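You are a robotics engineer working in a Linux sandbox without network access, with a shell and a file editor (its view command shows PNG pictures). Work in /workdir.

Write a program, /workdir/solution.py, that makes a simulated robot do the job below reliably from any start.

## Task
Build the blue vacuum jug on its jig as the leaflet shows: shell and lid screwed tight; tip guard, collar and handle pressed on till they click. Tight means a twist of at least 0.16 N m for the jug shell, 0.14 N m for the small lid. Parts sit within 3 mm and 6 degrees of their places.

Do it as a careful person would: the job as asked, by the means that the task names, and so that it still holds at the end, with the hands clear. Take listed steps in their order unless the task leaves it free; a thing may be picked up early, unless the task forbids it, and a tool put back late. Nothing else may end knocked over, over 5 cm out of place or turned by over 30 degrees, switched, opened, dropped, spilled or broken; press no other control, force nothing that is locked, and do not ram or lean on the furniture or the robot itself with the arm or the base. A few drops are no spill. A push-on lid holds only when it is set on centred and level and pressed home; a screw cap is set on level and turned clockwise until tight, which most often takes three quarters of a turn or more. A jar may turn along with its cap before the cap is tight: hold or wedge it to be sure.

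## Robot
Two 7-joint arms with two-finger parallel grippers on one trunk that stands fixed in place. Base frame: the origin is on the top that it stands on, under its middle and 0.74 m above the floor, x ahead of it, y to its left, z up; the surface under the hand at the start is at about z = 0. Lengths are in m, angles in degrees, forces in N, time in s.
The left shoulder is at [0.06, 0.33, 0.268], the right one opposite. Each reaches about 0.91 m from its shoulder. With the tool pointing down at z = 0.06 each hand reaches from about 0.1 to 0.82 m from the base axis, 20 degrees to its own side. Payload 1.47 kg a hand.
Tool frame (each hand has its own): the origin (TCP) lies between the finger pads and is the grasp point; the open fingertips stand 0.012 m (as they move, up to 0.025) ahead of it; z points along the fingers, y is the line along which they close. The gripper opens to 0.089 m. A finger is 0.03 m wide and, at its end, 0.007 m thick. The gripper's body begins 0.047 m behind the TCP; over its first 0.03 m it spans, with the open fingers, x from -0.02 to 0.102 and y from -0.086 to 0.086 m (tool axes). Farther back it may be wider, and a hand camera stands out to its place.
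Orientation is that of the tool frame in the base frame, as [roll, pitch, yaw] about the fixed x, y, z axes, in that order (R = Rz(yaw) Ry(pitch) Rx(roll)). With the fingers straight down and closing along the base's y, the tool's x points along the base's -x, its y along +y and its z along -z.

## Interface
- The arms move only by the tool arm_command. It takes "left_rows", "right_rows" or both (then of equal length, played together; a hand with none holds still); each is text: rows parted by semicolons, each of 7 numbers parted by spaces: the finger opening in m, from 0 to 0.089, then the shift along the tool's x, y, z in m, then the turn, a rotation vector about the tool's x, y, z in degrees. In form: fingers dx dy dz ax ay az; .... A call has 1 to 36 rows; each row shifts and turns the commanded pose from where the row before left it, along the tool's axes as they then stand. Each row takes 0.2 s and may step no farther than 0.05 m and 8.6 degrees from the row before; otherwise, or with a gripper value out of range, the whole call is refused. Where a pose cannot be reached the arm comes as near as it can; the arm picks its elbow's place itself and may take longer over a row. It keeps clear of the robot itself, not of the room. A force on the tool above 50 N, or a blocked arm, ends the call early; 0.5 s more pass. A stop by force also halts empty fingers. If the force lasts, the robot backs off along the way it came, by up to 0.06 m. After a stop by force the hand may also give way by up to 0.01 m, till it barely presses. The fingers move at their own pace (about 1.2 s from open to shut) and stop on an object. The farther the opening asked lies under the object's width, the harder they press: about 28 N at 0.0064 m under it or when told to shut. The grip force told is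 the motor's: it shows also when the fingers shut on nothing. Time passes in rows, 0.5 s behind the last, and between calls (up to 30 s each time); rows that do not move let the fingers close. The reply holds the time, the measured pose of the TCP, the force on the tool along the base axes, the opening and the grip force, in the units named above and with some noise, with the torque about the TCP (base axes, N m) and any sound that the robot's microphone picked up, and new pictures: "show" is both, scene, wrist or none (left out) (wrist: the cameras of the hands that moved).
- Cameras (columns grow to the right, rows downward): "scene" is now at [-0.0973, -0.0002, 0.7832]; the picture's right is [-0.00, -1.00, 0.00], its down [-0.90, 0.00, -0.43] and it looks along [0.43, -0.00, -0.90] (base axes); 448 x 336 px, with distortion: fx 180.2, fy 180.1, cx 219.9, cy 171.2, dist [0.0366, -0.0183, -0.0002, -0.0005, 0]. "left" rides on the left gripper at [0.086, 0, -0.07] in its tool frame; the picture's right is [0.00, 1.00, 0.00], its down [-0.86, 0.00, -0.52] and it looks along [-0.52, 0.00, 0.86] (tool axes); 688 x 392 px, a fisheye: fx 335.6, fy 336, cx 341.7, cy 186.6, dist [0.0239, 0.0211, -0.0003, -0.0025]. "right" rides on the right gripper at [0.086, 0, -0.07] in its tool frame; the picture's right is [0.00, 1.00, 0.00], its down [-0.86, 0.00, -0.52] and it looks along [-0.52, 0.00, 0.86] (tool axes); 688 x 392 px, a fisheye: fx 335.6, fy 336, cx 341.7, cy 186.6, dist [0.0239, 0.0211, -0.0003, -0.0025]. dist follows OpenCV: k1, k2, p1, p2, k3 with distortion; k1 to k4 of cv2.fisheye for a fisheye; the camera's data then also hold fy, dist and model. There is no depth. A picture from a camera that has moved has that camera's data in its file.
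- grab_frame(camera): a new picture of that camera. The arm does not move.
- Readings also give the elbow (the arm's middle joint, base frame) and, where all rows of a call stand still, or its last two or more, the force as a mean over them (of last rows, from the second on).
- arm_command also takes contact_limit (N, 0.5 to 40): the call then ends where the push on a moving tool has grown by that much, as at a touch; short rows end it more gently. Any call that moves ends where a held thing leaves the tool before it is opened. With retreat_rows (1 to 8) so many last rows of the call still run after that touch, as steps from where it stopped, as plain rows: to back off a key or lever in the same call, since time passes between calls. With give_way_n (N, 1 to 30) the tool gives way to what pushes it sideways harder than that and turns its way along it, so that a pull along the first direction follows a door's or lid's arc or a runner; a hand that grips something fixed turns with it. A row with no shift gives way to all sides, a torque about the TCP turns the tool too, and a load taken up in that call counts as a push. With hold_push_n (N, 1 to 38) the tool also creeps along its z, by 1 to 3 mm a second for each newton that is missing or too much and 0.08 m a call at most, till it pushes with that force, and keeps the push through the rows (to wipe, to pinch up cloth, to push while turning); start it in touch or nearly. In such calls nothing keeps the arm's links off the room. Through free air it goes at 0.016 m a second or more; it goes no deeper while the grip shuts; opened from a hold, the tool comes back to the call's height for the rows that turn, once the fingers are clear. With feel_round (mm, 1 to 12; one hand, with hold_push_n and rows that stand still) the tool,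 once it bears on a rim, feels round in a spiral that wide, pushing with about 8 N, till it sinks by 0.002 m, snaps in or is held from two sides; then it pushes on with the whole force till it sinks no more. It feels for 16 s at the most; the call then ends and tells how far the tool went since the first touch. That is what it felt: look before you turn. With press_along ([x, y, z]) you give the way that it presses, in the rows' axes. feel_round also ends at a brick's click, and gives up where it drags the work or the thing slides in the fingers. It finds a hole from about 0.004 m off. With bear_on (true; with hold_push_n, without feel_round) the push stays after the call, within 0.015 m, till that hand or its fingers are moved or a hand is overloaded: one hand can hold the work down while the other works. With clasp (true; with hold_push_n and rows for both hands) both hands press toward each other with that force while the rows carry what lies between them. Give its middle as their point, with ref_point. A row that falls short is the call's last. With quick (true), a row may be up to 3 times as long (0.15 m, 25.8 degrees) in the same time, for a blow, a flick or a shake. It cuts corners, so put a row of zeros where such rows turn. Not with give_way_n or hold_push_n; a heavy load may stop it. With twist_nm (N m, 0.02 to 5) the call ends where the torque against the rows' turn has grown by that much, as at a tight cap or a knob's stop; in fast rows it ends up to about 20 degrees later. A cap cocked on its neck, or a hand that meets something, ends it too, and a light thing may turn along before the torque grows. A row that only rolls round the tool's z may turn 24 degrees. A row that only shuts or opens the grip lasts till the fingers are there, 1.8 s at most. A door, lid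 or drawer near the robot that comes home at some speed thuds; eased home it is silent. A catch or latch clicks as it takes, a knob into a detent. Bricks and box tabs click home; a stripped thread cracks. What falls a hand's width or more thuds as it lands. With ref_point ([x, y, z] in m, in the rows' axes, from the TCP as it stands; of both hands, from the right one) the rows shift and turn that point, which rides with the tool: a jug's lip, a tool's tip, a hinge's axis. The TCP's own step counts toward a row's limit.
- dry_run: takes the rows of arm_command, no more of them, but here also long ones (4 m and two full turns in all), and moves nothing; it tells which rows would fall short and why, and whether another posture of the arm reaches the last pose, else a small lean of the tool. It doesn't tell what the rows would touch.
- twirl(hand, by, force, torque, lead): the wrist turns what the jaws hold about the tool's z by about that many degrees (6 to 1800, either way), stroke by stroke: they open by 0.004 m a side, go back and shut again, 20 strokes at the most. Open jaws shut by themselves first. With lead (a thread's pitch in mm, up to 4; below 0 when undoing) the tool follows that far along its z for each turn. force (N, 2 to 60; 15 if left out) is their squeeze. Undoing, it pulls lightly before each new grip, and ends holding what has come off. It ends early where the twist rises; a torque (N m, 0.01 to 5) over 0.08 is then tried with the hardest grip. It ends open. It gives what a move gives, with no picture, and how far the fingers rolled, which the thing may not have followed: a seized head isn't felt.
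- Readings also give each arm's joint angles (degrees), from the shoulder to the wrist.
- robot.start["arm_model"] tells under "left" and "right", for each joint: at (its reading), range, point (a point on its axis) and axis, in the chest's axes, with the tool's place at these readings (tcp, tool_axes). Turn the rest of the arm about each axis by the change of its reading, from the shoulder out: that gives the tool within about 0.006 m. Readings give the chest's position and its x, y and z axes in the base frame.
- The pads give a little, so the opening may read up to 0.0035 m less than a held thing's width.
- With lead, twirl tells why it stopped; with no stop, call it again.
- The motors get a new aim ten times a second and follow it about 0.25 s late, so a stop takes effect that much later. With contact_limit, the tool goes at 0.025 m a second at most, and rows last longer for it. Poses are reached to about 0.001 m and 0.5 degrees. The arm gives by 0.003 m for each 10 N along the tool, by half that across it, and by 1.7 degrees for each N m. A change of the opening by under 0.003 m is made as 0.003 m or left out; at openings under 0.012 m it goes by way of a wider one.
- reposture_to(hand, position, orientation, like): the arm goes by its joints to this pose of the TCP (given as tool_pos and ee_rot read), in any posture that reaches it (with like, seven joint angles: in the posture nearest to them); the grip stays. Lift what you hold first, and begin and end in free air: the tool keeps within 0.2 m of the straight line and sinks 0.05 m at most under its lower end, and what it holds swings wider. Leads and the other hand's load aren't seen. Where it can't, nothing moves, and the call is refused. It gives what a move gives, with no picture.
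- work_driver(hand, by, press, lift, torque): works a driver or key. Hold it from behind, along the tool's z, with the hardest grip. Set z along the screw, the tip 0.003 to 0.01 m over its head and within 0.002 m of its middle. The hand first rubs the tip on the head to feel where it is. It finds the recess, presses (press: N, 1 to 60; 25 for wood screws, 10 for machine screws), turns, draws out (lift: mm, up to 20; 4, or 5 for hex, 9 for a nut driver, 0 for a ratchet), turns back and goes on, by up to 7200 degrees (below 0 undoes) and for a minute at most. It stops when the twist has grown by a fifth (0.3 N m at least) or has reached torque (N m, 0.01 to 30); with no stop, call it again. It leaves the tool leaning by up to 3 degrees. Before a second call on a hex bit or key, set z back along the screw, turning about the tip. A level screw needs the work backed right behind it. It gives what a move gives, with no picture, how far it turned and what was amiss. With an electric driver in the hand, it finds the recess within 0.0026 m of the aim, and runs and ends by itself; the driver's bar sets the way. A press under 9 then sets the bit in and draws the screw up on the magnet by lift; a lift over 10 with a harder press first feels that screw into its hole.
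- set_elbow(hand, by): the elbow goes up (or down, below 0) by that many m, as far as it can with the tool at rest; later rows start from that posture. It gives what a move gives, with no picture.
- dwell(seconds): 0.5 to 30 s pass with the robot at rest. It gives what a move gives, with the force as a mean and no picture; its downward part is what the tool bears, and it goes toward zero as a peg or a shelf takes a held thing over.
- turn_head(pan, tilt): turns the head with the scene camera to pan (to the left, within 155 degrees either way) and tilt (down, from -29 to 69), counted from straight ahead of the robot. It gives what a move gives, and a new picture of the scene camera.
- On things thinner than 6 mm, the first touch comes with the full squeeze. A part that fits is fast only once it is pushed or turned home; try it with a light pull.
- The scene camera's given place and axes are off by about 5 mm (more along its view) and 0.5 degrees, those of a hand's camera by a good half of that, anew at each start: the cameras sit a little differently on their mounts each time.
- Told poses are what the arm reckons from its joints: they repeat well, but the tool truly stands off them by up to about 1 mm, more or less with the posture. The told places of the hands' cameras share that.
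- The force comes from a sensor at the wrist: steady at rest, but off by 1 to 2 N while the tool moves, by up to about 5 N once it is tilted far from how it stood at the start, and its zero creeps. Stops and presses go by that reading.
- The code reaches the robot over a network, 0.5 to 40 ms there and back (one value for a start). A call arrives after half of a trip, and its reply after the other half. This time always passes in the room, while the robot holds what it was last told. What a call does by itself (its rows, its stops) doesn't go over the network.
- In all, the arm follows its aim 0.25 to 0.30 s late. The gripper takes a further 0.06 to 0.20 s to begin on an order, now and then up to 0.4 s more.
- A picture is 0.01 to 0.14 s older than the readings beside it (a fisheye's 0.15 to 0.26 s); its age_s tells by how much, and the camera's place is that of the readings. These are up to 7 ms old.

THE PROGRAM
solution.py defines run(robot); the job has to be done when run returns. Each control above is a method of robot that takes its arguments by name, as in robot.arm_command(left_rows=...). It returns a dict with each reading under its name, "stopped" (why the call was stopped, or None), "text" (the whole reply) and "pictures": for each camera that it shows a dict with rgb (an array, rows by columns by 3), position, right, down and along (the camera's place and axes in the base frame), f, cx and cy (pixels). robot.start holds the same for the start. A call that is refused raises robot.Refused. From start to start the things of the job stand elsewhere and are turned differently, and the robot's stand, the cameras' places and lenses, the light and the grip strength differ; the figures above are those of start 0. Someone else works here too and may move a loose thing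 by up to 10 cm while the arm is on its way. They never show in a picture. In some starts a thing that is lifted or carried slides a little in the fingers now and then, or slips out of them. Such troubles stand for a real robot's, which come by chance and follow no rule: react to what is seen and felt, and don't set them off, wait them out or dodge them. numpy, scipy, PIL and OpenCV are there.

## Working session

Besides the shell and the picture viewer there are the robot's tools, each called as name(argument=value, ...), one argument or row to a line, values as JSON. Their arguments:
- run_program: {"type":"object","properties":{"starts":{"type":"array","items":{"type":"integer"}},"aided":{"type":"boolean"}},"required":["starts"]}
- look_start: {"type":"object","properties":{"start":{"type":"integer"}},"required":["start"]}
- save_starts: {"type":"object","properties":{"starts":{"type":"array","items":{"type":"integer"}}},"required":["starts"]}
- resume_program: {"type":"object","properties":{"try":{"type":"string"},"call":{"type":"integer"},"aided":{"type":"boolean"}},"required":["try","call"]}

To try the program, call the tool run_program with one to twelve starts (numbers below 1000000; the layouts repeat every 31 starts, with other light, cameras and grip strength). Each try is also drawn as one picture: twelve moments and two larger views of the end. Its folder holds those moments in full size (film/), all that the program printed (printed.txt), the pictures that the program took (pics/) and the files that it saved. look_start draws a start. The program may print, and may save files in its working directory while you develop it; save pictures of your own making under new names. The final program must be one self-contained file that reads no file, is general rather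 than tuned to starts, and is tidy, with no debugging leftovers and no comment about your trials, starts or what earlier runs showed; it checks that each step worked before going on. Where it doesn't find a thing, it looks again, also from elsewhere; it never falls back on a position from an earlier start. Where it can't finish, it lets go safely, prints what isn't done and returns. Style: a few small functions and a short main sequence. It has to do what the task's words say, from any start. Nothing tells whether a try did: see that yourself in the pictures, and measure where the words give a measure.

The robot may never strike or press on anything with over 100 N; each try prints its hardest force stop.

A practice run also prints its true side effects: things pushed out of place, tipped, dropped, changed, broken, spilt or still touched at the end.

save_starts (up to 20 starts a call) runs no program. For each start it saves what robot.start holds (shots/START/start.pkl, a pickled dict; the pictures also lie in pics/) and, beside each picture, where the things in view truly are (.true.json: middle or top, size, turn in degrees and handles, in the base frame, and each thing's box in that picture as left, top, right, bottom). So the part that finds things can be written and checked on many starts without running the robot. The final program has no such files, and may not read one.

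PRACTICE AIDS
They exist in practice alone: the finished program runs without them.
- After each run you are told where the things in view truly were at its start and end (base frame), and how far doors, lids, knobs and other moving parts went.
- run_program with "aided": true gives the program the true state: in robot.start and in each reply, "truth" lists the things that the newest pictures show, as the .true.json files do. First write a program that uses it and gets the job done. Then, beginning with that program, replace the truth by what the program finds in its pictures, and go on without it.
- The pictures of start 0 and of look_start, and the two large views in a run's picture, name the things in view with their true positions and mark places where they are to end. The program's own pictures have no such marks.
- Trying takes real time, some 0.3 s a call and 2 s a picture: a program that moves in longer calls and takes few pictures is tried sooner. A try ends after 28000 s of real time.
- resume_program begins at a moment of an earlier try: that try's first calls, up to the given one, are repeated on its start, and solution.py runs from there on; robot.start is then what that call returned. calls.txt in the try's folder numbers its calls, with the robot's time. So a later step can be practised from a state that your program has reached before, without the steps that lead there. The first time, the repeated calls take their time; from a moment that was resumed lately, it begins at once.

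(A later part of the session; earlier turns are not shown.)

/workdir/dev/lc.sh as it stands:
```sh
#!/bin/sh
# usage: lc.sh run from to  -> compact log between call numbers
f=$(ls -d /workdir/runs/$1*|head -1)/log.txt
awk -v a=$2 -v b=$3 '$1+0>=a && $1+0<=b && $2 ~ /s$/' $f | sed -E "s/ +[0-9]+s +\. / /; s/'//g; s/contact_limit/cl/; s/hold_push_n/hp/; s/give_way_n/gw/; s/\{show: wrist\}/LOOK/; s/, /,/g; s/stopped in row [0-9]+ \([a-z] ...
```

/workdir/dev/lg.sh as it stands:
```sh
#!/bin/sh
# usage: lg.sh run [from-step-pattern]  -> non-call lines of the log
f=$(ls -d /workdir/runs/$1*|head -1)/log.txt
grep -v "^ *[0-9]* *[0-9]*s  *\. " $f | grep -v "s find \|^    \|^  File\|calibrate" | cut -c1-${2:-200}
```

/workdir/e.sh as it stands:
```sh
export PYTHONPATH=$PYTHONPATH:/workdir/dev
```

```bash
cd /workdir; . ./e.sh; sh dev/lc.sh 079_start320 182 189 330; echo; sh dev/lc.sh 079_start324 139 149 210;  sh dev/lc.sh 079_start324 180 188 210; sh dev/lc.sh 079_start324 194 201 210; grep -n "^ *18[67] " runs/079_start320/log.txt | cut -c1-900 | grep -o '\[["'"'"'].*'
```

```text
182 arm r 2 343.7 [0.3995,-0.223,0.0699] [178.8,47.6,178.0] q-21.0 F [0.3,0.8,-0.2] M [-0.08,0.0,-0.08] w 0.0168 0.0 
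183 arm r 3 344.9 [0.3909,-0.2223,0.0774] [178.8,47.6,178.0] q-24.0 F [0.6,0.6,0.0] M [-0.06,0.05,-0.06] w 0.0172 0.1 
184 arm r 3 346.1 [0.357,-0.2222,0.1079] [178.9,47.6,178.1] q-40.4 F [0.6,0.5,-0.4] M [-0.05,0.01,-0.06] w 0.0168 0.0 
184 426s restage handle True [ 412.6 -201.7 0. ] t0.0 y89.7
185 arm r 3 350.6 [0.349,-0.2222,0.1155] [178.8,47.7,178.0] q-46.3 F [0.5,0.3,-0.4] M [-0.03,-0.01,-0.03] w 0.0168 0.0 
186 arm r 3 351.6 [0.3334,-0.2217,0.1289] [178.9,47.6,178.1] q-60.5 F [0.4,0.9,-0.6] M [-0.09,-0.03,-0.08] w 0.0168 0.0 
187 dwe r 1 {seconds: 0.5} 352.6 [0.3337,-0.2213,0.1292] [178.8,47.6,178.0] q-60.4 F [0.6,0.6,-0.2] M [-0.06,0.03,-0.06] w 0.0168 0.1 
187 433s PRINT the right hand did not get there (it fell short)
188 arm r 3 353.6 [0.3337,-0.2214,0.1293] [178.8,47.6,178.0] q-60.4 F [0.6,0.5,-0.4] M [-0.05,0.01,-0.05] w 0.0168 0.1 
189 dwe r 1 {seconds: 0.5} 354.6 [0.3337,-0.2214,0.1292] [178.8,47.6,178.0] q-60.4 F [0.6,0.5,-0.3] M [-0.05,0.02,-0.05] w 0.0168 0.1 
189 435s PRINT the right hand did not get there (it fell short)

139 arm l 2 275.4 [0.3298,0.3603,0.3603] [179.9,0.1,0.1] q-6.2 F [-0.2,-0.1,0.4] M [0.0,-0.02,-0.03] w 0.0275 0.1 
140 rep l 1 276.9 [0.4127,0.1576,0.3505] [159.8,-20.5,-42.0] q-41.9 F [-0.1,0.4,0.4] M [-0.01,-0.04,-0.03] w 0.0275 0.1 
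141 rep l 1 278.4 [0.4338,-0.023,0.3408] [158.7,-48.3,-65.8] q-77.8 F [-0.4,-0.2,0.7] M [0.09,-0.06,0.02] w 0.0275 0.1 
142 rep l 1 279.8 [0.4139,-0.1572,0.2769] [-179.8,-62.4,-91.5] q-113.7 F [-0.4,-0.2,0.2] M [0.03,-0.05,0.02] w 0.0275 0.0 
143 rep l 1 281.3 [0.417,-0.1595,0.0745] [-177.1,-62.4,-93.9] q-148.6 F [-7.4,7.8,30.9] M [0.94,-0.3,0.39] w 0.0275 0.1 
144 arm l 1 LOOK 282.0 [0.4171,-0.1593,0.0743] [-177.0,-62.1,-93.9] q-148.4 F [-7.3,7.7,30.4] M [0.89,-0.28,0.39] w 0.0275 0.0 
144 356s close_look handle [0.25,0.96] [ 409.3 -332.5 -22.4] t62.4 y88.5 | err [ 0.1 -1.3 -0.5] truth t62 y89.0
145 arm l 1 283.0 [0.4174,-0.1593,0.0743] [-176.6,-62.0,-93.9] q-148.8 F [-9.0,18.7,37.1] M [0.81,-0.11,0.14] w 0.0275 0.0 
146 arm l 6 {cl: 8} 283.9 [0.4159,-0.1578,0.0715] [-176.6,-61.8,-93.6] q-149.5 F [-4.3,4.1,0.0] M [-0.13,-0.16,0.12] w 0.0275 0.1 [the force on the tool passed its limit at 60 N (the readings are from after the
147 dwe l 1 {seconds: 0.5} 284.9 [0.416,-0.158,0.0718] [-176.4,-62.2,-93.7] q-149.9 F [-4.1,3.8,0.6] M [-0.09,-0.18,0.12] w 0.0275 0.0 
147 358s PRINT the left hand did not get there (the force on the tool passed its limit at 60 N (the readings are from after the stop)
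148 arm l 3 286.1 [0.4171,-0.1489,0.0787] [-176.7,-62.1,-93.4] q-148.9 F [-0.3,-0.2,0.3] M [0.05,-0.03,0.0] w 0.0275 0.2 
149 arm l 3 287.2 [0.4175,-0.1086,0.1005] [-176.7,-62.1,-93.4] q-147.3 F [-0.3,-0.4,0.1] M [0.03,-0.03,0.0] w 0.0275 0.1 
180 arm r 2 341.4 [0.3302,-0.3602,0.3604] [179.9,-0.1,0.0] q-6.3 F [-0.2,0.0,-0.2] M [-0.01,-0.05,0.0] w 0.0275 0.0 
181 arm l 2 343.2 [0.3296,0.3603,0.36] [-179.9,-0.1,-0.1] q-6.3 F [-0.1,-0.1,0.4] M [0.02,-0.01,-0.02] w 0.0275 0.0 
182 rep l 1 344.7 [0.3902,0.1942,0.3427] [165.5,-13.4,-34.5] q-33.0 F [-0.2,-0.3,0.4] M [0.05,-0.04,-0.01] w 0.0275 0.2 
183 rep l 1 345.9 [0.4015,0.0408,0.3341] [160.6,-34.4,-57.9] q-60.7 F [-0.4,0.0,-0.1] M [-0.01,-0.06,0.0] w 0.0275 0.0 
184 rep l 1 347.2 [0.3835,-0.0778,0.3193] [166.4,-52.9,-75.4] q-87.8 F [-0.2,0.0,0.3] M [0.03,-0.02,-0.01] w 0.0275 0.0 
185 rep l 1 348.5 [0.3445,-0.1579,0.2765] [-179.6,-62.2,-92.1] q-115.4 F [-0.5,-0.1,0.4] M [0.05,-0.04,0.04] w 0.0275 0.0 
186 rep l 1 350.1 [0.4125,-0.1596,0.0752] [-179.1,-62.6,-93.1] q-151.9 F [-3.8,5.8,5.1] M [0.04,-0.14,0.23] w 0.0275 0.1 [stopped (left hand): the force on the tool passed its limit at 50 N (the readings are fr
187 dwe l 1 {seconds: 0.5} 351.1 [0.4125,-0.1596,0.0753] [-179.2,-62.7,-93.1] q-152.0 F [-0.7,1.8,-0.2] M [-0.02,-0.06,0.04] w 0.0275 0.0 
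187 420s PRINT the left hand did not get there (stopped (left hand): the force on the tool passed its limit at 50 N (the readings are from after the stop)
188 arm l 3 352.3 [0.4129,-0.1495,0.0814] [-179.1,-62.6,-93.1] q-151.1 F [-0.5,-0.3,0.2] M [0.03,-0.05,0.04] w 0.0275 0.1 
194 arm l 2 361.1 [0.3303,0.3601,0.3603] [-179.8,-0.1,0.1] q-6.1 F [-0.1,-0.3,0.5] M [0.04,-0.02,-0.02] w 0.0275 0.1 
195 rep l 1 362.6 [0.3898,0.1938,0.3424] [165.7,-13.2,-34.4] q-32.7 F [-0.2,-0.1,0.5] M [0.04,-0.03,-0.02] w 0.0275 0.0 
196 rep l 1 363.9 [0.4013,0.0413,0.334] [160.6,-34.2,-58.0] q-60.6 F [-0.2,-0.4,0.1] M [0.05,-0.03,-0.02] w 0.0275 0.1 
197 rep l 1 365.2 [0.3837,-0.0777,0.3192] [166.2,-53.0,-75.4] q-88.1 F [-0.3,-0.1,0.6] M [0.08,-0.03,0.01] w 0.0275 0.2 
198 rep l 1 366.5 [0.3438,-0.1578,0.2762] [-179.1,-62.3,-92.5] q-115.9 F [-0.5,-0.2,0.0] M [0.04,-0.04,0.03] w 0.0275 0.0 
199 rep l 1 368.1 [0.4137,-0.1593,0.0749] [-179.2,-62.7,-92.9] q-152.2 F [-0.1,0.6,0.0] M [0.0,-0.03,0.03] w 0.0275 0.1 [stopped (left hand): the force on the tool passed its limit at 50 N (the readings are fro
200 dwe l 1 {seconds: 0.5} 369.1 [0.4129,-0.1596,0.0755] [-179.2,-62.8,-93.0] q-152.1 F [-0.2,0.6,0.0] M [0.0,-0.04,0.04] w 0.0275 0.0 
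200 434s PRINT the left hand did not get there (stopped (left hand): the force on the tool passed its limit at 50 N (the readings are from after the stop)
201 arm l 3 370.3 [0.413,-0.1502,0.0813] [-179.1,-62.7,-93.1] q-151.4 F [-0.4,-0.5,0.1] M [0.03,-0.03,0.01] w 0.0275 0.1 
```

```bash
cd /workdir; . ./e.sh; for s in 321 322 323 325; do echo "=== $s"; sh dev/lg.sh 079_start$s 150 | sed -n '/DROP/,$p' | grep -v '\[0.0, 0.0, 0.0, 0.0\]\|h0.16\|restage handle False\|injected\|close_look\|PRINT drawing' | awk '!(/PRINT/ && seen[$4$5$6$7$8$9$10$11$12$13$14]++>0)' | head -$([ $s = 321 ] && echo 9 || echo 26); done; cat dev/st.py | head -30
```

```text
=== 321
105  270s DROP handle travel [ 0.476 -0.283  0.201] 0.137
137  322s scan handle at [ 0.53 -0.35  0.  ] h0.015 [0.56, 0.56, 0.56, 0.56] [ 470.8 -352.5    7.8] t90.2 y-91.9 | err [-0.7 -1.7 -0.4] truth t90 y-93
139  328s recover handle [ 470.8 -352.5    7.1] t90.2 y-91.9
175  394s scan handle at [ 0.54 -0.38  0.  ] h0.015 [0.56, 0.56, 0.56, 0.56] [ 483.5 -374.2    7.6] t90.0 y-92.1 | err [-0.1 -1.5 -0.4] truth t90 y-93
177  399s recover handle [ 483.5 -374.2    7. ] t90.0 y-92.1
213  469s scan handle at [ 0.55 -0.4   0.  ] h0.015 [0.55, 0.55, 0.55, 0.55] [ 495.3 -395.9    6.5] t89.6 y-92.2 | err [-0.3 -1.4 -1. ] truth t90 y-93
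215  473s recover handle [ 495.3 -395.9    6.7] t89.6 y-92.2
251  537s scan handle at [ 0.56 -0.42  0.  ] h0.015 [0.55, 0.55, 0.55, 0.55] [ 507.7 -418.     6.7] t89.5 y-92.3 | err [ 0.1 -1.5 -0.7] truth t90 y-93
253  542s recover handle [ 507.7 -418.     6.6] t89.5 y-92.3
=== 322
114  313s DROP handle travel [ 0.363 -0.131  0.2  ] 0.043
144  366s scan handle at [ 0.37 -0.03  0.  ] h0.015 [0.52, 0.52, 0.52, 0.52] [333.4 -72.6   6.9] t89.2 y134.7 | err [-0.8 -0.2 -0.3] truth t90 y135.0
146  372s recover handle [333.4 -72.6   6.2] t89.2 y134.7
146  372s PRINT moving the handle to a free place
146  372s take handle left lean 55 rest 0 0 cost 9.2 [ 31.  23.   0. 115.  41.  57.  48.]
181  430s watch_handle [0.74, 0.54, 0.45, 0.21, 0.71, 0.81, 0.77, nan] [ 412.8 -104.1   61.2] t0.5 y91.5 | err [-1.7 -2.3  1.7] truth t1 y91.0
185  442s lower 1.6
188  445s restage handle True [ 413.8 -102.3    0. ] t0.0 y90.0
192  450s take handle left lean 0 rest 0 0 cost 0.0 [ 50.  17.   0. 101.   0.  62. -40.]
205  468s TAKEN from stand 1
207  471s DROP handle lift [ 0.414 -0.102  0.06 ] 0.03
237  517s scan handle at [ 0.44 -0.09  0.03] h0.015 [0.44, 0.44, 0.44, 0.44] [489.4 -97.3  42.3] t59.1 y27.5 | err [ 1.2 -0.1  1.4] truth t58 y26.0
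239  523s recover handle [489.4 -97.3  42.3] t59.1 y27.5
239  523s take handle left lean 0 rest 0 0 cost 0.0 [ 75.   7.   0. 137. -86.  54. -25.]
253  542s TAKEN from stand 2
256  547s DROP handle travel [0.482 0.101 0.161] 0.054
287  600s scan handle at [0.42 0.05 0.  ] h0.015 [0.53, 0.53, 0.53, 0.53] [390.1 101.9   8.2] t89.7 y-152.0 | err [-1.7 -0.1  0.6] truth t90 y-152.0
289  606s recover handle [390.1 101.9   7.3] t89.7 y-152.0
291  612s PRINT no arm can reach it
313  651s END
=== 323
117  300s DROP handle travel [ 0.447 -0.264  0.2  ] 0.136
295  612s scan handle at [0.02 0.02 0.  ] h0.015 [] None 
343  693s recover handle [66.9 30.6 76.7] t114.8 y-27.8
345  698s PRINT no arm can reach it
373  758s END
=== 325
108  293s DROP handle travel [ 0.414 -0.29   0.202] 0.138
139  349s scan handle at [ 0.52 -0.34  0.  ] h0.015 [0.58, 0.58, 0.58, 0.58] [ 465.3 -349.5    7.5] t90.2 y-79.6 | err [-1.2  0.1 -0.7] truth t90 y-80
141  353s recover handle [ 465.3 -349.5    7.4] t90.2 y-79.6
141  354s PRINT moving the handle to a free place
141  354s take handle right lean 65 rest 0 0 cost 9.2 [ 3. 33.  0. 94. -3. 78. -6.]
174  412s watch_handle [0.54, 0.55, 0.48, 0.75, nan, 0.9] [ 364.6 -202.    59.9] t1.2 y90.2 | err [-0.8 -0.2 -0.6] truth t0 y90.0
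178  422s lower 10.2
181  429s lower 9.6
185  433s lower 10.2
188  440s lower 10.5
191  444s lower 0.5
194  447s restage handle True [ 363.7 -201.5    0. ] t0.0 y90.1
197  451s take handle right lean 0 rest 0 0 cost 0.0 [ 25. -24.   0. 147.   0.  57. 114.]
210  467s TAKEN from stand 1
212  470s DROP handle lift [ 0.363 -0.202  0.06 ] 0.031
401  801s recover TROUBLE the handle is not found [0.51, 0.11, nan, 0.25]
401  801s PRINT the handle is not found
544 1032s scan handle at [0.01 0.02 0.  ] h0.015 [] None 
584 1100s recover handle [62.8 29.9 68.5] t110.4 y-30.5
586 1118s PRINT no arm can reach it
608 1306s END
"""rebuild a Cell from a harness state"""
from lk import *
class FR:
    class Refused(Exception): pass
    def __init__(s,S): s.start={**pickle.load(open('/workdir/shots/0/start.pkl','rb')),'arm_model':S['model'],'chest position':S['chest']}
def setq(a,q,w=None):
    a.cell.readings[a.side+'_joint angles']=list(q); p,R=(x[0] for x in a.chain.forward(np.array([q],float))[:2])
    a.cell.readings[a.side+'_tool_pos']=p; a.cell.readings[a.side+'_ee_rot']=Rotation.from_matrix(R).as_euler('xyz',degrees=True); a.aimed=a.pose
    if w: a.cell.readings[a.side+'_grip_width']=w
def cellof(run,n):
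    S=pickle.load(open(glob.glob(f'/workdir/runs/{run}*')[0]+f'/state_{n}.pkl','rb'))
    c=Cell(FR(S)); c.where={ALL[k]:v for k,v in S['where'].items()}; c.built=[ALL[k] for k in S['built']]; c.missing=set()
    for a,m in zip(c.arms,S['mounts']):
        a.mount=m; setq(a,a.chain.solve([Pose([0.33,0.36*a.outward,0.36],tool_down(0))],POSTURES[:1],50)[0][0])
    return c
def P(p,r): return Pose(p,turn('xyz',r))
```

```bash
cd /workdir; cat e.sh; wc -l src/*.py
```

```text
export PYTHONPATH=$PYTHONPATH:/workdir/dev
   218 src/1_geometry.py
   130 src/2_parts.py
   373 src/3_vision.py
   385 src/4_arms.py
   211 src/5_cell.py
   409 src/6_steps.py
   347 src/7_work.py
  2073 total
```

```bash
cd /workdir; cat src/4_arms.py
```

```text
# ---------------------------------------------------------------- arms

CAMERA = Pose([0.086, 0, -0.07], turn("y", -31) @ turn("z", 90))
COLUMN = Shape([(0, 0), (68, 0), (80, 35), (80, 100), (62, 135), (62, 320), (0, 320)], rims=[(62, 320)])
GIRTH = np.array([(0, -0.034, 0, 0.018), (0, 0.034, 0, 0.018)])  # the robot keeps these balls off its columns too
PADS = 18
LONGEST_LEG = np.array([50, 50, 50, 50, 30, 30, 70])
BENDING = 0.25 * MM
POSTURES = np.array([[-0.7 * swing, -10, swing, 130, 0, 55, 0] for swing in (0, -30, 30, -60, 60)], float)


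def finger_reach(opening):
    """How far the fingertips stand ahead of the TCP; the jaws swing on 55 mm links."""
    return math.sqrt(0.055 ** 2 - (opening / 2 - 0.009) ** 2) - 0.030


def hand_balls(opening, load=None):
    """Balls (x, y, z, radius; tool frame) that cover the hand, those of the pads first and those of its load last."""
    tip, half = finger_reach(opening), opening / 2
    balls = [(x, s * (half + r), tip - back, r) for s in (-1, 1) for x in (-0.011, 0, 0.011)
             for back, r in ((0.004, 0.004), (0.016, 0.006), (0.030, 0.007))]
    for s in (-1, 1):
        balls += [(0, s * (half + 0.014), tip - 0.047, 0.014), (0, s * (half + 0.030), tip - 0.070, 0.013)]
        balls += [(x, s * 0.042, -0.059, 0.013) for x in (-0.015, 0.015)]
        balls += [(0, s * 0.022, z, 0.034) for z in (-0.080, -0.120)]
    balls += [(-0.04, 0, -0.098, 0.026), (0.055, 0, -0.105, 0.015), (0.088, 0, -0.080, 0.024)]
    balls += [(0, 0, z, 0.046) for z in (-0.170, -0.215, -0.255)]
    return np.vstack([balls, load.balls]) if load else np.array(balls)


def gap(balls, pose, solids):
    """The least gap between the solids and balls that ride with the pose."""
    return min((solid(pose.apply(balls[:, :3])) - balls[:, 3]).min() for solid in solids)


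def lifted(tool, height):
    """The tool raised by that much. Near an arm's column, which bulges, it is drawn outward too."""
    away = (tool.p - [0.06, math.copysign(0.33, tool.p[1]), 0]) * [1, 1, 0]
    return tool.shifted(height * (UP + away / norm(away) * np.clip((0.15 - norm(away)) / 0.09, 0, 0.5)))


def hand_shape(opening):
    """The fingers and the hand's body, as far as they stand in the camera's way."""
    tip, half = finger_reach(opening) / MM, opening / 2 / MM
    finger = [(16, half + 0.5, half + 9, tip - 45, tip + 1), (13, half + 4, half + 18, tip - 60, tip - 7),
              (17, max(half - 14, 0), half + 42, -75, tip - 42), (36, 0, 57, -150, -45)]
    return Shape(blocks=[[(-x, x), sorted((s * inner, s * outer)), (back, front)]
                         for x, inner, outer, back, front in finger for s in (-1, 1)])


@dataclass
class Load:
    """A part in the hand, how it is held and its pose in the tool frame. `cost` tells how awkward the grip is, `rest`
    is how the part can be set down from it, and `swing` how far it may swing (radians)."""
    part: Thing
    hold: "Hold"
    pose: Pose
    cost: float = 0.0
    rest: Pose = field(default_factory=Pose)
    sighting: Sighting = None
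    swing: float = 0.0

    @property
    def balls(self):
        points = np.vstack(self.part.shape.hulls)
        points = self.pose.apply(points[np.linspace(0, len(points) - 1, 60).astype(int)])
        return np.column_stack([points, 2 * MM + self.swing * norm(points)])


class Chain:
    """Kinematics of one arm, for many postures at a time (joint angles in degrees)."""

    def __init__(self, model, chest):
        self.zero, self.range = np.array(model["at"]), np.array(model["range"])
        self.points = np.array(model["point"] + [model["tcp"]]) + chest
        self.axes = np.array(model["axis"]) / norm(model["axis"])[:, None]
        self.tool = np.array(model["tool_axes"]).T

    def forward(self, q):
        """Tool places and axes, and the joints' places and axes."""
        R, p = np.tile(np.eye(3), (len(q), 1, 1)), np.tile(self.points[0], (len(q), 1))
        places, axes = [], []
        for i, angle in enumerate(np.radians(q - self.zero).T[..., None, None]):
            places.append(p)
            axes.append(R @ self.axes[i])
            cross = np.cross(np.eye(3), self.axes[i])
            R = R @ (np.eye(3) + np.sin(angle) * cross + (1 - np.cos(angle)) * (cross @ cross))
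            p = p + R @ (self.points[i + 1] - self.points[i])
        return p, R @ self.tool, np.stack(places, 1), np.stack(axes, 1)

    def solve(self, poses, seeds, steps=25):
        """Postures near the seeds that reach the poses, and which of them do. Joint 3 stays as seeded."""
        goal_p, goal_R = np.array([g.p for g in poses]), np.array([g.R for g in poses])
        q = np.array(seeds, float)
        for _ in range(steps):
            p, R, places, axes = self.forward(q)
            error = np.hstack([goal_p - p, 0.3 * Rotation.from_matrix(goal_R @ R.transpose(0, 2, 1)).as_rotvec()])
            J = np.concatenate([np.cross(axes, p[:, None] - places), 0.3 * axes], 2)
            J[:, 2] = 0
            step = (J @ np.linalg.solve(J.transpose(0, 2, 1) @ J + 1e-4 * np.eye(6), error[..., None]))[..., 0]
            q += np.degrees(step) * np.minimum(1, 0.6 / (abs(step).max(1, keepdims=True) + 1e-9))
            q[:, ::2] = wrap(q[:, ::2])
        return q, (norm(error) < 0.5 * MM) & (self.slack(q) > 1)

    def slack(self, q):
        return np.minimum(q - self.range[:, 0], self.range[:, 1] - q).min(1)

    def balls(self, q, hand):
        """Centres of balls that cover hand, wrist, forearm, elbow and upper arm, and their radii."""
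        p, R, places, axes = self.forward(q)
        shoulder, elbow, wrist = places[:, 1], places[:, 3], places[:, 4]
        along = np.sign(((elbow - wrist) * axes[:, 4]).sum(1, keepdims=True)) * axes[:, 4]
        links = [wrist + k * along for k in (0, 0.08, 0.16, 0.24)]
        links += [elbow + k * axes[:, 3] for k in (-0.07, 0, 0.07)]
        links += [shoulder + k * (places[:, 2] - shoulder) for k in (0.65, 0.35)]
        centres = np.concatenate([p[:, None] + hand[:, :3] @ R.transpose(0, 2, 1), np.stack(links, 1)], 1)
        return centres, np.append(hand[:, 3], [0.062] * len(links))


class Arm:
    """One arm: its readings, its camera, straight moves of the tool and planned moves by the joints."""

    def __init__(self, cell, side):
        self.cell, self.side = cell, side
        self.chain = Chain(cell.robot.start["arm_model"][side], cell.robot.start["chest position"])
        self.shoulder = self.chain.points[0]
        self.outward = 1 if side == "left" else -1
        self.opening = OPEN
        self.aimed = self.pose
        self.mount = Pose()
        self.load = None
        self.shunned = np.full((1, 7), 999.0)

    def reading(self, name):
        return self.cell.readings[f"{self.side}_{name}"]

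    @property
    def pose(self):
        return Pose(self.reading("tool_pos"), turn("xyz", self.reading("ee_rot")))

    @property
    def joints(self):
        return np.array(self.reading("joint angles"))

    @property
    def wound(self):
        """How far the wrist is turned clockwise from the middle of its range."""
        return -self.outward * self.joints[6]

    @property
    def width(self):
        return self.reading("grip_width")

    @property
    def force(self):
        return np.array(self.reading("force"))

    @property
    def load_pose(self):
        return self.pose @ self.load.pose

    def rows(self, poses):
        """One row for each of the poses. Rows count from the commanded pose, `aimed`."""
        steps = [a.inverse() @ b for a, b in zip([self.aimed, *poses], poses)]
        rows = [(self.opening, *step.p, *Rotation.from_matrix(step.R).as_rotvec(degrees=True)) for step in steps]
        return {f"{self.side}_rows": "; ".join(" ".join(f"{value:.6f}" for value in row) for row in rows)}

    def can_follow(self, poses):
        """Whether the robot would let the tool go on through the poses. If not, this posture is shunned from now on."""
        short = "fall short" in self.cell.robot.dry_run(**self.rows(poses))["text"]
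        if short:
            self.shun(self.joints)
        return not short

    def follow(self, poses, **options):
        """Lead the tool through the poses."""
        reply = self.cell.call("arm_command", **self.rows(poses), **options)
        way, self.aimed = poses[-1].p - self.aimed.p, poses[-1]
        if "on the row's line" in reply["text"]:
            self.aimed = self.aimed.shifted(way * (way @ (self.pose.p - self.aimed.p)) / max(way @ way, 1e-12))
        elif "hold_push_n" in options and not reply["stopped"]:
            self.aimed = Pose(self.pose.p, self.aimed.R)
        elif reply["stopped"] or norm(self.pose.p - self.aimed.p) > 0.005 + MM * norm(self.force):
            self.aimed = self.pose
            why = reply["stopped"] or "it fell short"
            if "twist_nm" not in options or "left the tool" in why or "its limit" in why:
                self.halt(why)
        return reply

    def halt(self, why):
        """The arm runs on a little after a stop, and further rows count from where it comes to rest."""
        self.cell.call("dwell", seconds=0.5)
        self.aimed = self.pose
        raise Trouble(f"the {self.side} hand did not get there ({why})")

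    def wait(self, rows=1, **options):
        return self.follow([self.aimed] * rows, **options)

    def fingers(self, opening):
        self.opening = float(np.clip(opening, 0, OPEN))
        self.wait(2)

    def move(self, goal, step=0.02, **options):
        """Move the tool along a straight line; tells whether a touch ended the move."""
        now = self.aimed
        by = np.append(goal.p - now.p, Rotation.from_matrix(goal.R @ now.R.T).as_rotvec(degrees=True))
        count = int(np.clip(math.ceil(max(norm(by[:3]) / step, norm(by[3:]) / 6)), 1, 36))
        return bool(self.follow([nudged(now, by * (k + 1) / count) for k in range(count)], **options)["stopped"])

    def rise(self, height, step=0.02, **options):
        return self.move(self.aimed.shifted(height * UP), step, **options)

    def ease(self):
        """Take back a push that was held through a call."""
        self.wait(8, hold_push_n=1, give_way_n=1)

    def press(self, force, done):
        """Bear down step by step, up to that force or till `done(how far the tool has sunk)`, then ease off.
        The arm bends outward under the push, so its aim is led inward against that."""
        start, slack = self.pose.p, self.force
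        inward = (self.shoulder - start) * [1, 1, 0] / norm((self.shoulder - start)[:2])
        while (self.force - slack)[2] < force and not done(start[2] - self.pose.p[2]):
            aside = (start - self.pose.p + BENDING * (self.force - slack)) * [0.7, 0.7, 0]
            depth = np.clip((force - (self.force - slack)[2]) * BENDING, MM, 2 * MM)
            self.move(self.aimed.shifted(aside + depth * (0.4 * inward - UP)))
        self.move(Pose([*start[:2], self.pose.p[2] + 0.5 * MM], self.aimed.R), step=0.003)

    def twist(self, about, degrees, rate=6, **options):
        """Turn the tool clockwise about the vertical through a point; tells whether a torque ended the turn."""
        count = math.ceil(abs(degrees) / rate)
        poses = [self.aimed.spun(-degrees * (k + 1) / count, about) for k in range(count)]
        return bool(self.follow(poses, **options)["stopped"])

    def settle(self, goal, point=(0, 0, 0)):
        """Move to the goal, and correct what the arm's sag and coarse steps leave over at a point of the tool frame."""
        self.move(goal)
        miss = goal.apply(point) - self.pose.apply(point)
        if abs(miss).max() > 0.65 * MM:
            self.move(goal.shifted(miss.round(3) * (abs(miss) > 0.65 * MM)))

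    def grasp(self, load, pose):
        """Shut the fingers on a part that lies at `pose`; they centre it between them."""
        self.load = replace(load)
        self.fingers(load.hold.width - load.hold.squeeze)
        self.load.pose = load.pose.shifted(self.pose.inverse().apply((pose @ load.pose.inverse()).p) * [1, 0, 1])
        self.check_grip()

    def holds(self):
        """Whether the fingers stand and press as they should on the part that they took."""
        if not self.load:
            return False
        if self.reading("gripper_force") < 1:
            self.wait(3)
        hold = self.load.hold
        return -min(0.0035, 0.8 * hold.squeeze) < self.width - hold.width < 0.003 and self.reading("gripper_force") > 1

    def check_grip(self):
        if not self.holds():
            raise Trouble(f"the fingers stand at {self.width / MM:.1f} mm, not at {self.load.hold.width / MM:.1f}")

    def release(self):
        self.cell.last[self.load.part] = self.load_pose
        opening, self.load = self.load.hold.width + 0.009, None
        self.fingers(opening)

    def withdraw(self):
        """Draw the hand back along its fingers, or upward where there is no room behind it."""
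        goals = [self.aimed.backed(back).shifted(up * UP) for back, up in ((0.057, 0), (0.04, 0.04), (0, 0.057))]
        goal = goals[np.argmax(np.minimum(self.room_at(goals, self.cell.solids([self.cell.in_work])), 0.002))]
        self.move(self.aimed.shifted(0.2 * (goal.p - self.aimed.p)), step=0.004)
        self.move(goal)

    def look(self, blinds=()):
        picture = self.wait(show="wrist")["pictures"][self.side]
        return View(picture, self.mount, [hand_shape(self.width).at(self.pose), *blinds])

    def room(self, q, solids, opening=None, load=None):
        """For each posture, the least gap to the solids, the bench and the robot itself."""
        hand, bare = hand_balls(self.width if opening is None else opening, load or self.load), len(hand_balls(OPEN))
        centres, radii = self.chain.balls(q, np.vstack([GIRTH, hand]))
        column = COLUMN.distance(centres[:, :len(hand) + 4] - self.shoulder * [1, 1, 0]) - radii[:len(hand) + 4]
        centres, radii = centres[:, 2:], radii[2:]
        gaps = np.min([solid(centres) for solid in solids], 0) - radii
        above = (centres[..., 2] - radii)[:, :bare]
        above[:, :PADS] += np.where(above[:, :PADS] > -2 * MM, 1, 0)
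        other = self.cell.other(self)
        others, other_radii = other.chain.balls(other.joints[None], hand_balls(OPEN, other.load)[PADS:])
        between = (norm(centres[:, PADS:, None] - others[0]) - radii[PADS:, None] - other_radii).min((1, 2))
        beside = (cylinder(Pose(other.shoulder), 0.085, -0.3, 0.05)(centres) - radii).min(1)
        return np.min([gaps.min(1), above.min(1), column.min(1), between - 0.03, beside - 0.01], 0)

    def room_at(self, poses, solids):
        """The room that the arm would have at each of the poses, going there from its present posture."""
        q, good = self.chain.solve(poses, [self.joints] * len(poses))
        return np.where(good, self.room(q, solids), -1)

    def shun(self, posture):
        self.shunned = np.vstack([self.shunned, posture])

    def allowed(self, q):
        """Which postures are neither folded far back nor like one that has not worked."""
        return (q[:, 1] > -60) & (abs(q[:, None, :6] - self.shunned[:, :6]).max(2).min(1) > 5)

    def options(self, ways, solids, opening=None, load=None):
        """Rank the postures in which the arm can go each way (a list of tool poses) without a touch.

        Returns (cost, index of the way, posture at its first pose), the cheapest first."""
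        index = np.repeat(np.arange(len(ways)), len(POSTURES))
        wrists = np.array([way[0].p - 0.25 * way[0].R[:, 2] for way in ways])[index] - self.shoulder
        q = np.tile(POSTURES, (len(ways), 1))
        q[:, 0] -= self.outward * np.degrees(np.arctan2(wrists[:, 1], wrists[:, 0]))
        cost, first = abs(q[:, 2]) / 60, None
        for k in range(len(ways[0])):
            before = q
            q, good = self.chain.solve([ways[i][k] for i in index], q, steps=12 if k else 35)
            room = self.room(q, solids, opening, load)
            good &= (room > 0.002) & self.allowed(q) & ((k == 0) | (abs(q - before).max(1) < 70))
            cost = cost + np.maximum(0, 1 - room / 0.025) ** 2 * 8 + np.maximum(0, 1 - self.chain.slack(q) / 25) * 2
            cost = cost + np.maximum(0, 1 - q[:, 3] / 60) * 4 + np.maximum(0, -45 - q[:, 1]) / 5 + abs(q[:, 6]) / 200
            first = (first if k else q)[good]
            q, cost, index = q[good], cost[good], index[good]
            if not len(q):
                return []
        return [(cost[i], index[i], first[i]) for i in np.argsort(cost)]

    def route(self, goal, solids, swing=0.2):
        """The postures of a clear way from the present one to `goal`, a low one with a load; empty if there is none."""
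        ends, solids = np.array([self.joints, goal]), [*solids, lambda points: points[..., 2]]
        shifts = [(x, y, z) for z in (0.05, 0.12, 0.22)
                  for x, y in ((0, 0), (0.07, 0), (-0.07, 0), (0, 0.07), (0, -0.07))]
        poses = [Pose(p + by, R) for p, R in zip(*self.chain.forward(ends)[:2]) for by in shifts]
        vias, good = self.chain.solve(poses, np.repeat(ends, len(shifts), 0), steps=15)
        rests = [[pan, lift - 25, 0, 115 - lift, 0, 65 + 2 * lift, ends[:, 6].mean()]
                 for pan in (0, 30, 60) for lift in (-5, 10)]
        nodes = np.vstack([ends, vias[good], rests])
        load = self.load and replace(self.load, swing=swing)
        gaps = self.room(nodes, solids, load=load)
        usable = (gaps > 0.015) & self.allowed(nodes) | (np.arange(len(nodes)) < 2)
        nodes, gaps = nodes[usable], np.minimum(0.02, gaps[usable] - 0.003)
        heights = self.chain.forward(nodes)[0][:, 2] * bool(load)
        lengths = norm((nodes[:, None] - nodes) * [1, 1, 1, 1, 0.4, 0.6, 0.2]) + 25 + 400 * heights
        clear = set()
        while True:
            total, before = dijkstra(lengths, indices=0, return_predecessors=True)
            if total[1] > 1e4:
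                return []
            path = [1]
            while path[0]:
                path.insert(0, before[path[0]])
            for a, b in set(zip(path, path[1:])) - clear:
                t = np.linspace(0, 1, 5 + int(abs(nodes[a] - nodes[b]).max() / 2))
                along = np.clip(np.minimum(t, 1 - t) * lengths[a, b] / 60 - 0.3, 0, 1)
                wanted = along * 0.02 + (1 - along) * np.where(t < 0.5, gaps[a], gaps[b])
                if (self.room(nodes[a] + np.outer(t, nodes[b] - nodes[a]), solids, load=load) >= wanted).all():
                    clear.add((a, b))
                else:
                    lengths[a, b] = 1e5
            if clear.issuperset(zip(path, path[1:])):
                return list(nodes[path])

    def travel(self, goal, solids):
        """Go by the joints to the posture `goal`, in legs too short to stray far; tells whether it got there."""
        path = self.route(goal, solids) or self.route(goal, solids, swing=0.05)
        legs = [np.linspace(a, b, 2 + int(abs((b - a) / LONGEST_LEG).max()))[1:] for a, b in zip(path, path[1:])]
        for q in itertools.chain(*legs):
            pose = Pose(*(part[0] for part in self.chain.forward(q[None])[:2]))
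            try:
                reply = self.cell.call("reposture_to", hand=self.side, position=pose.p.tolist(), like=q.tolist(),
                                       orientation=Rotation.from_matrix(pose.R).as_euler("xyz", degrees=True).tolist())
            except self.cell.robot.Refused:
                self.shun(q)
                return False
            self.aimed = pose
            if reply["stopped"]:
                self.halt(reply["stopped"])
        return bool(path)

    def go(self, ways, skip=()):
        """Go to the first pose of the best of the ways that can be reached; returns that way, or None."""
        for _, index, q in self.options(ways, self.cell.solids(skip))[:8]:
            if self.travel(q, self.cell.solids()):
                return ways[index]
        return None
```

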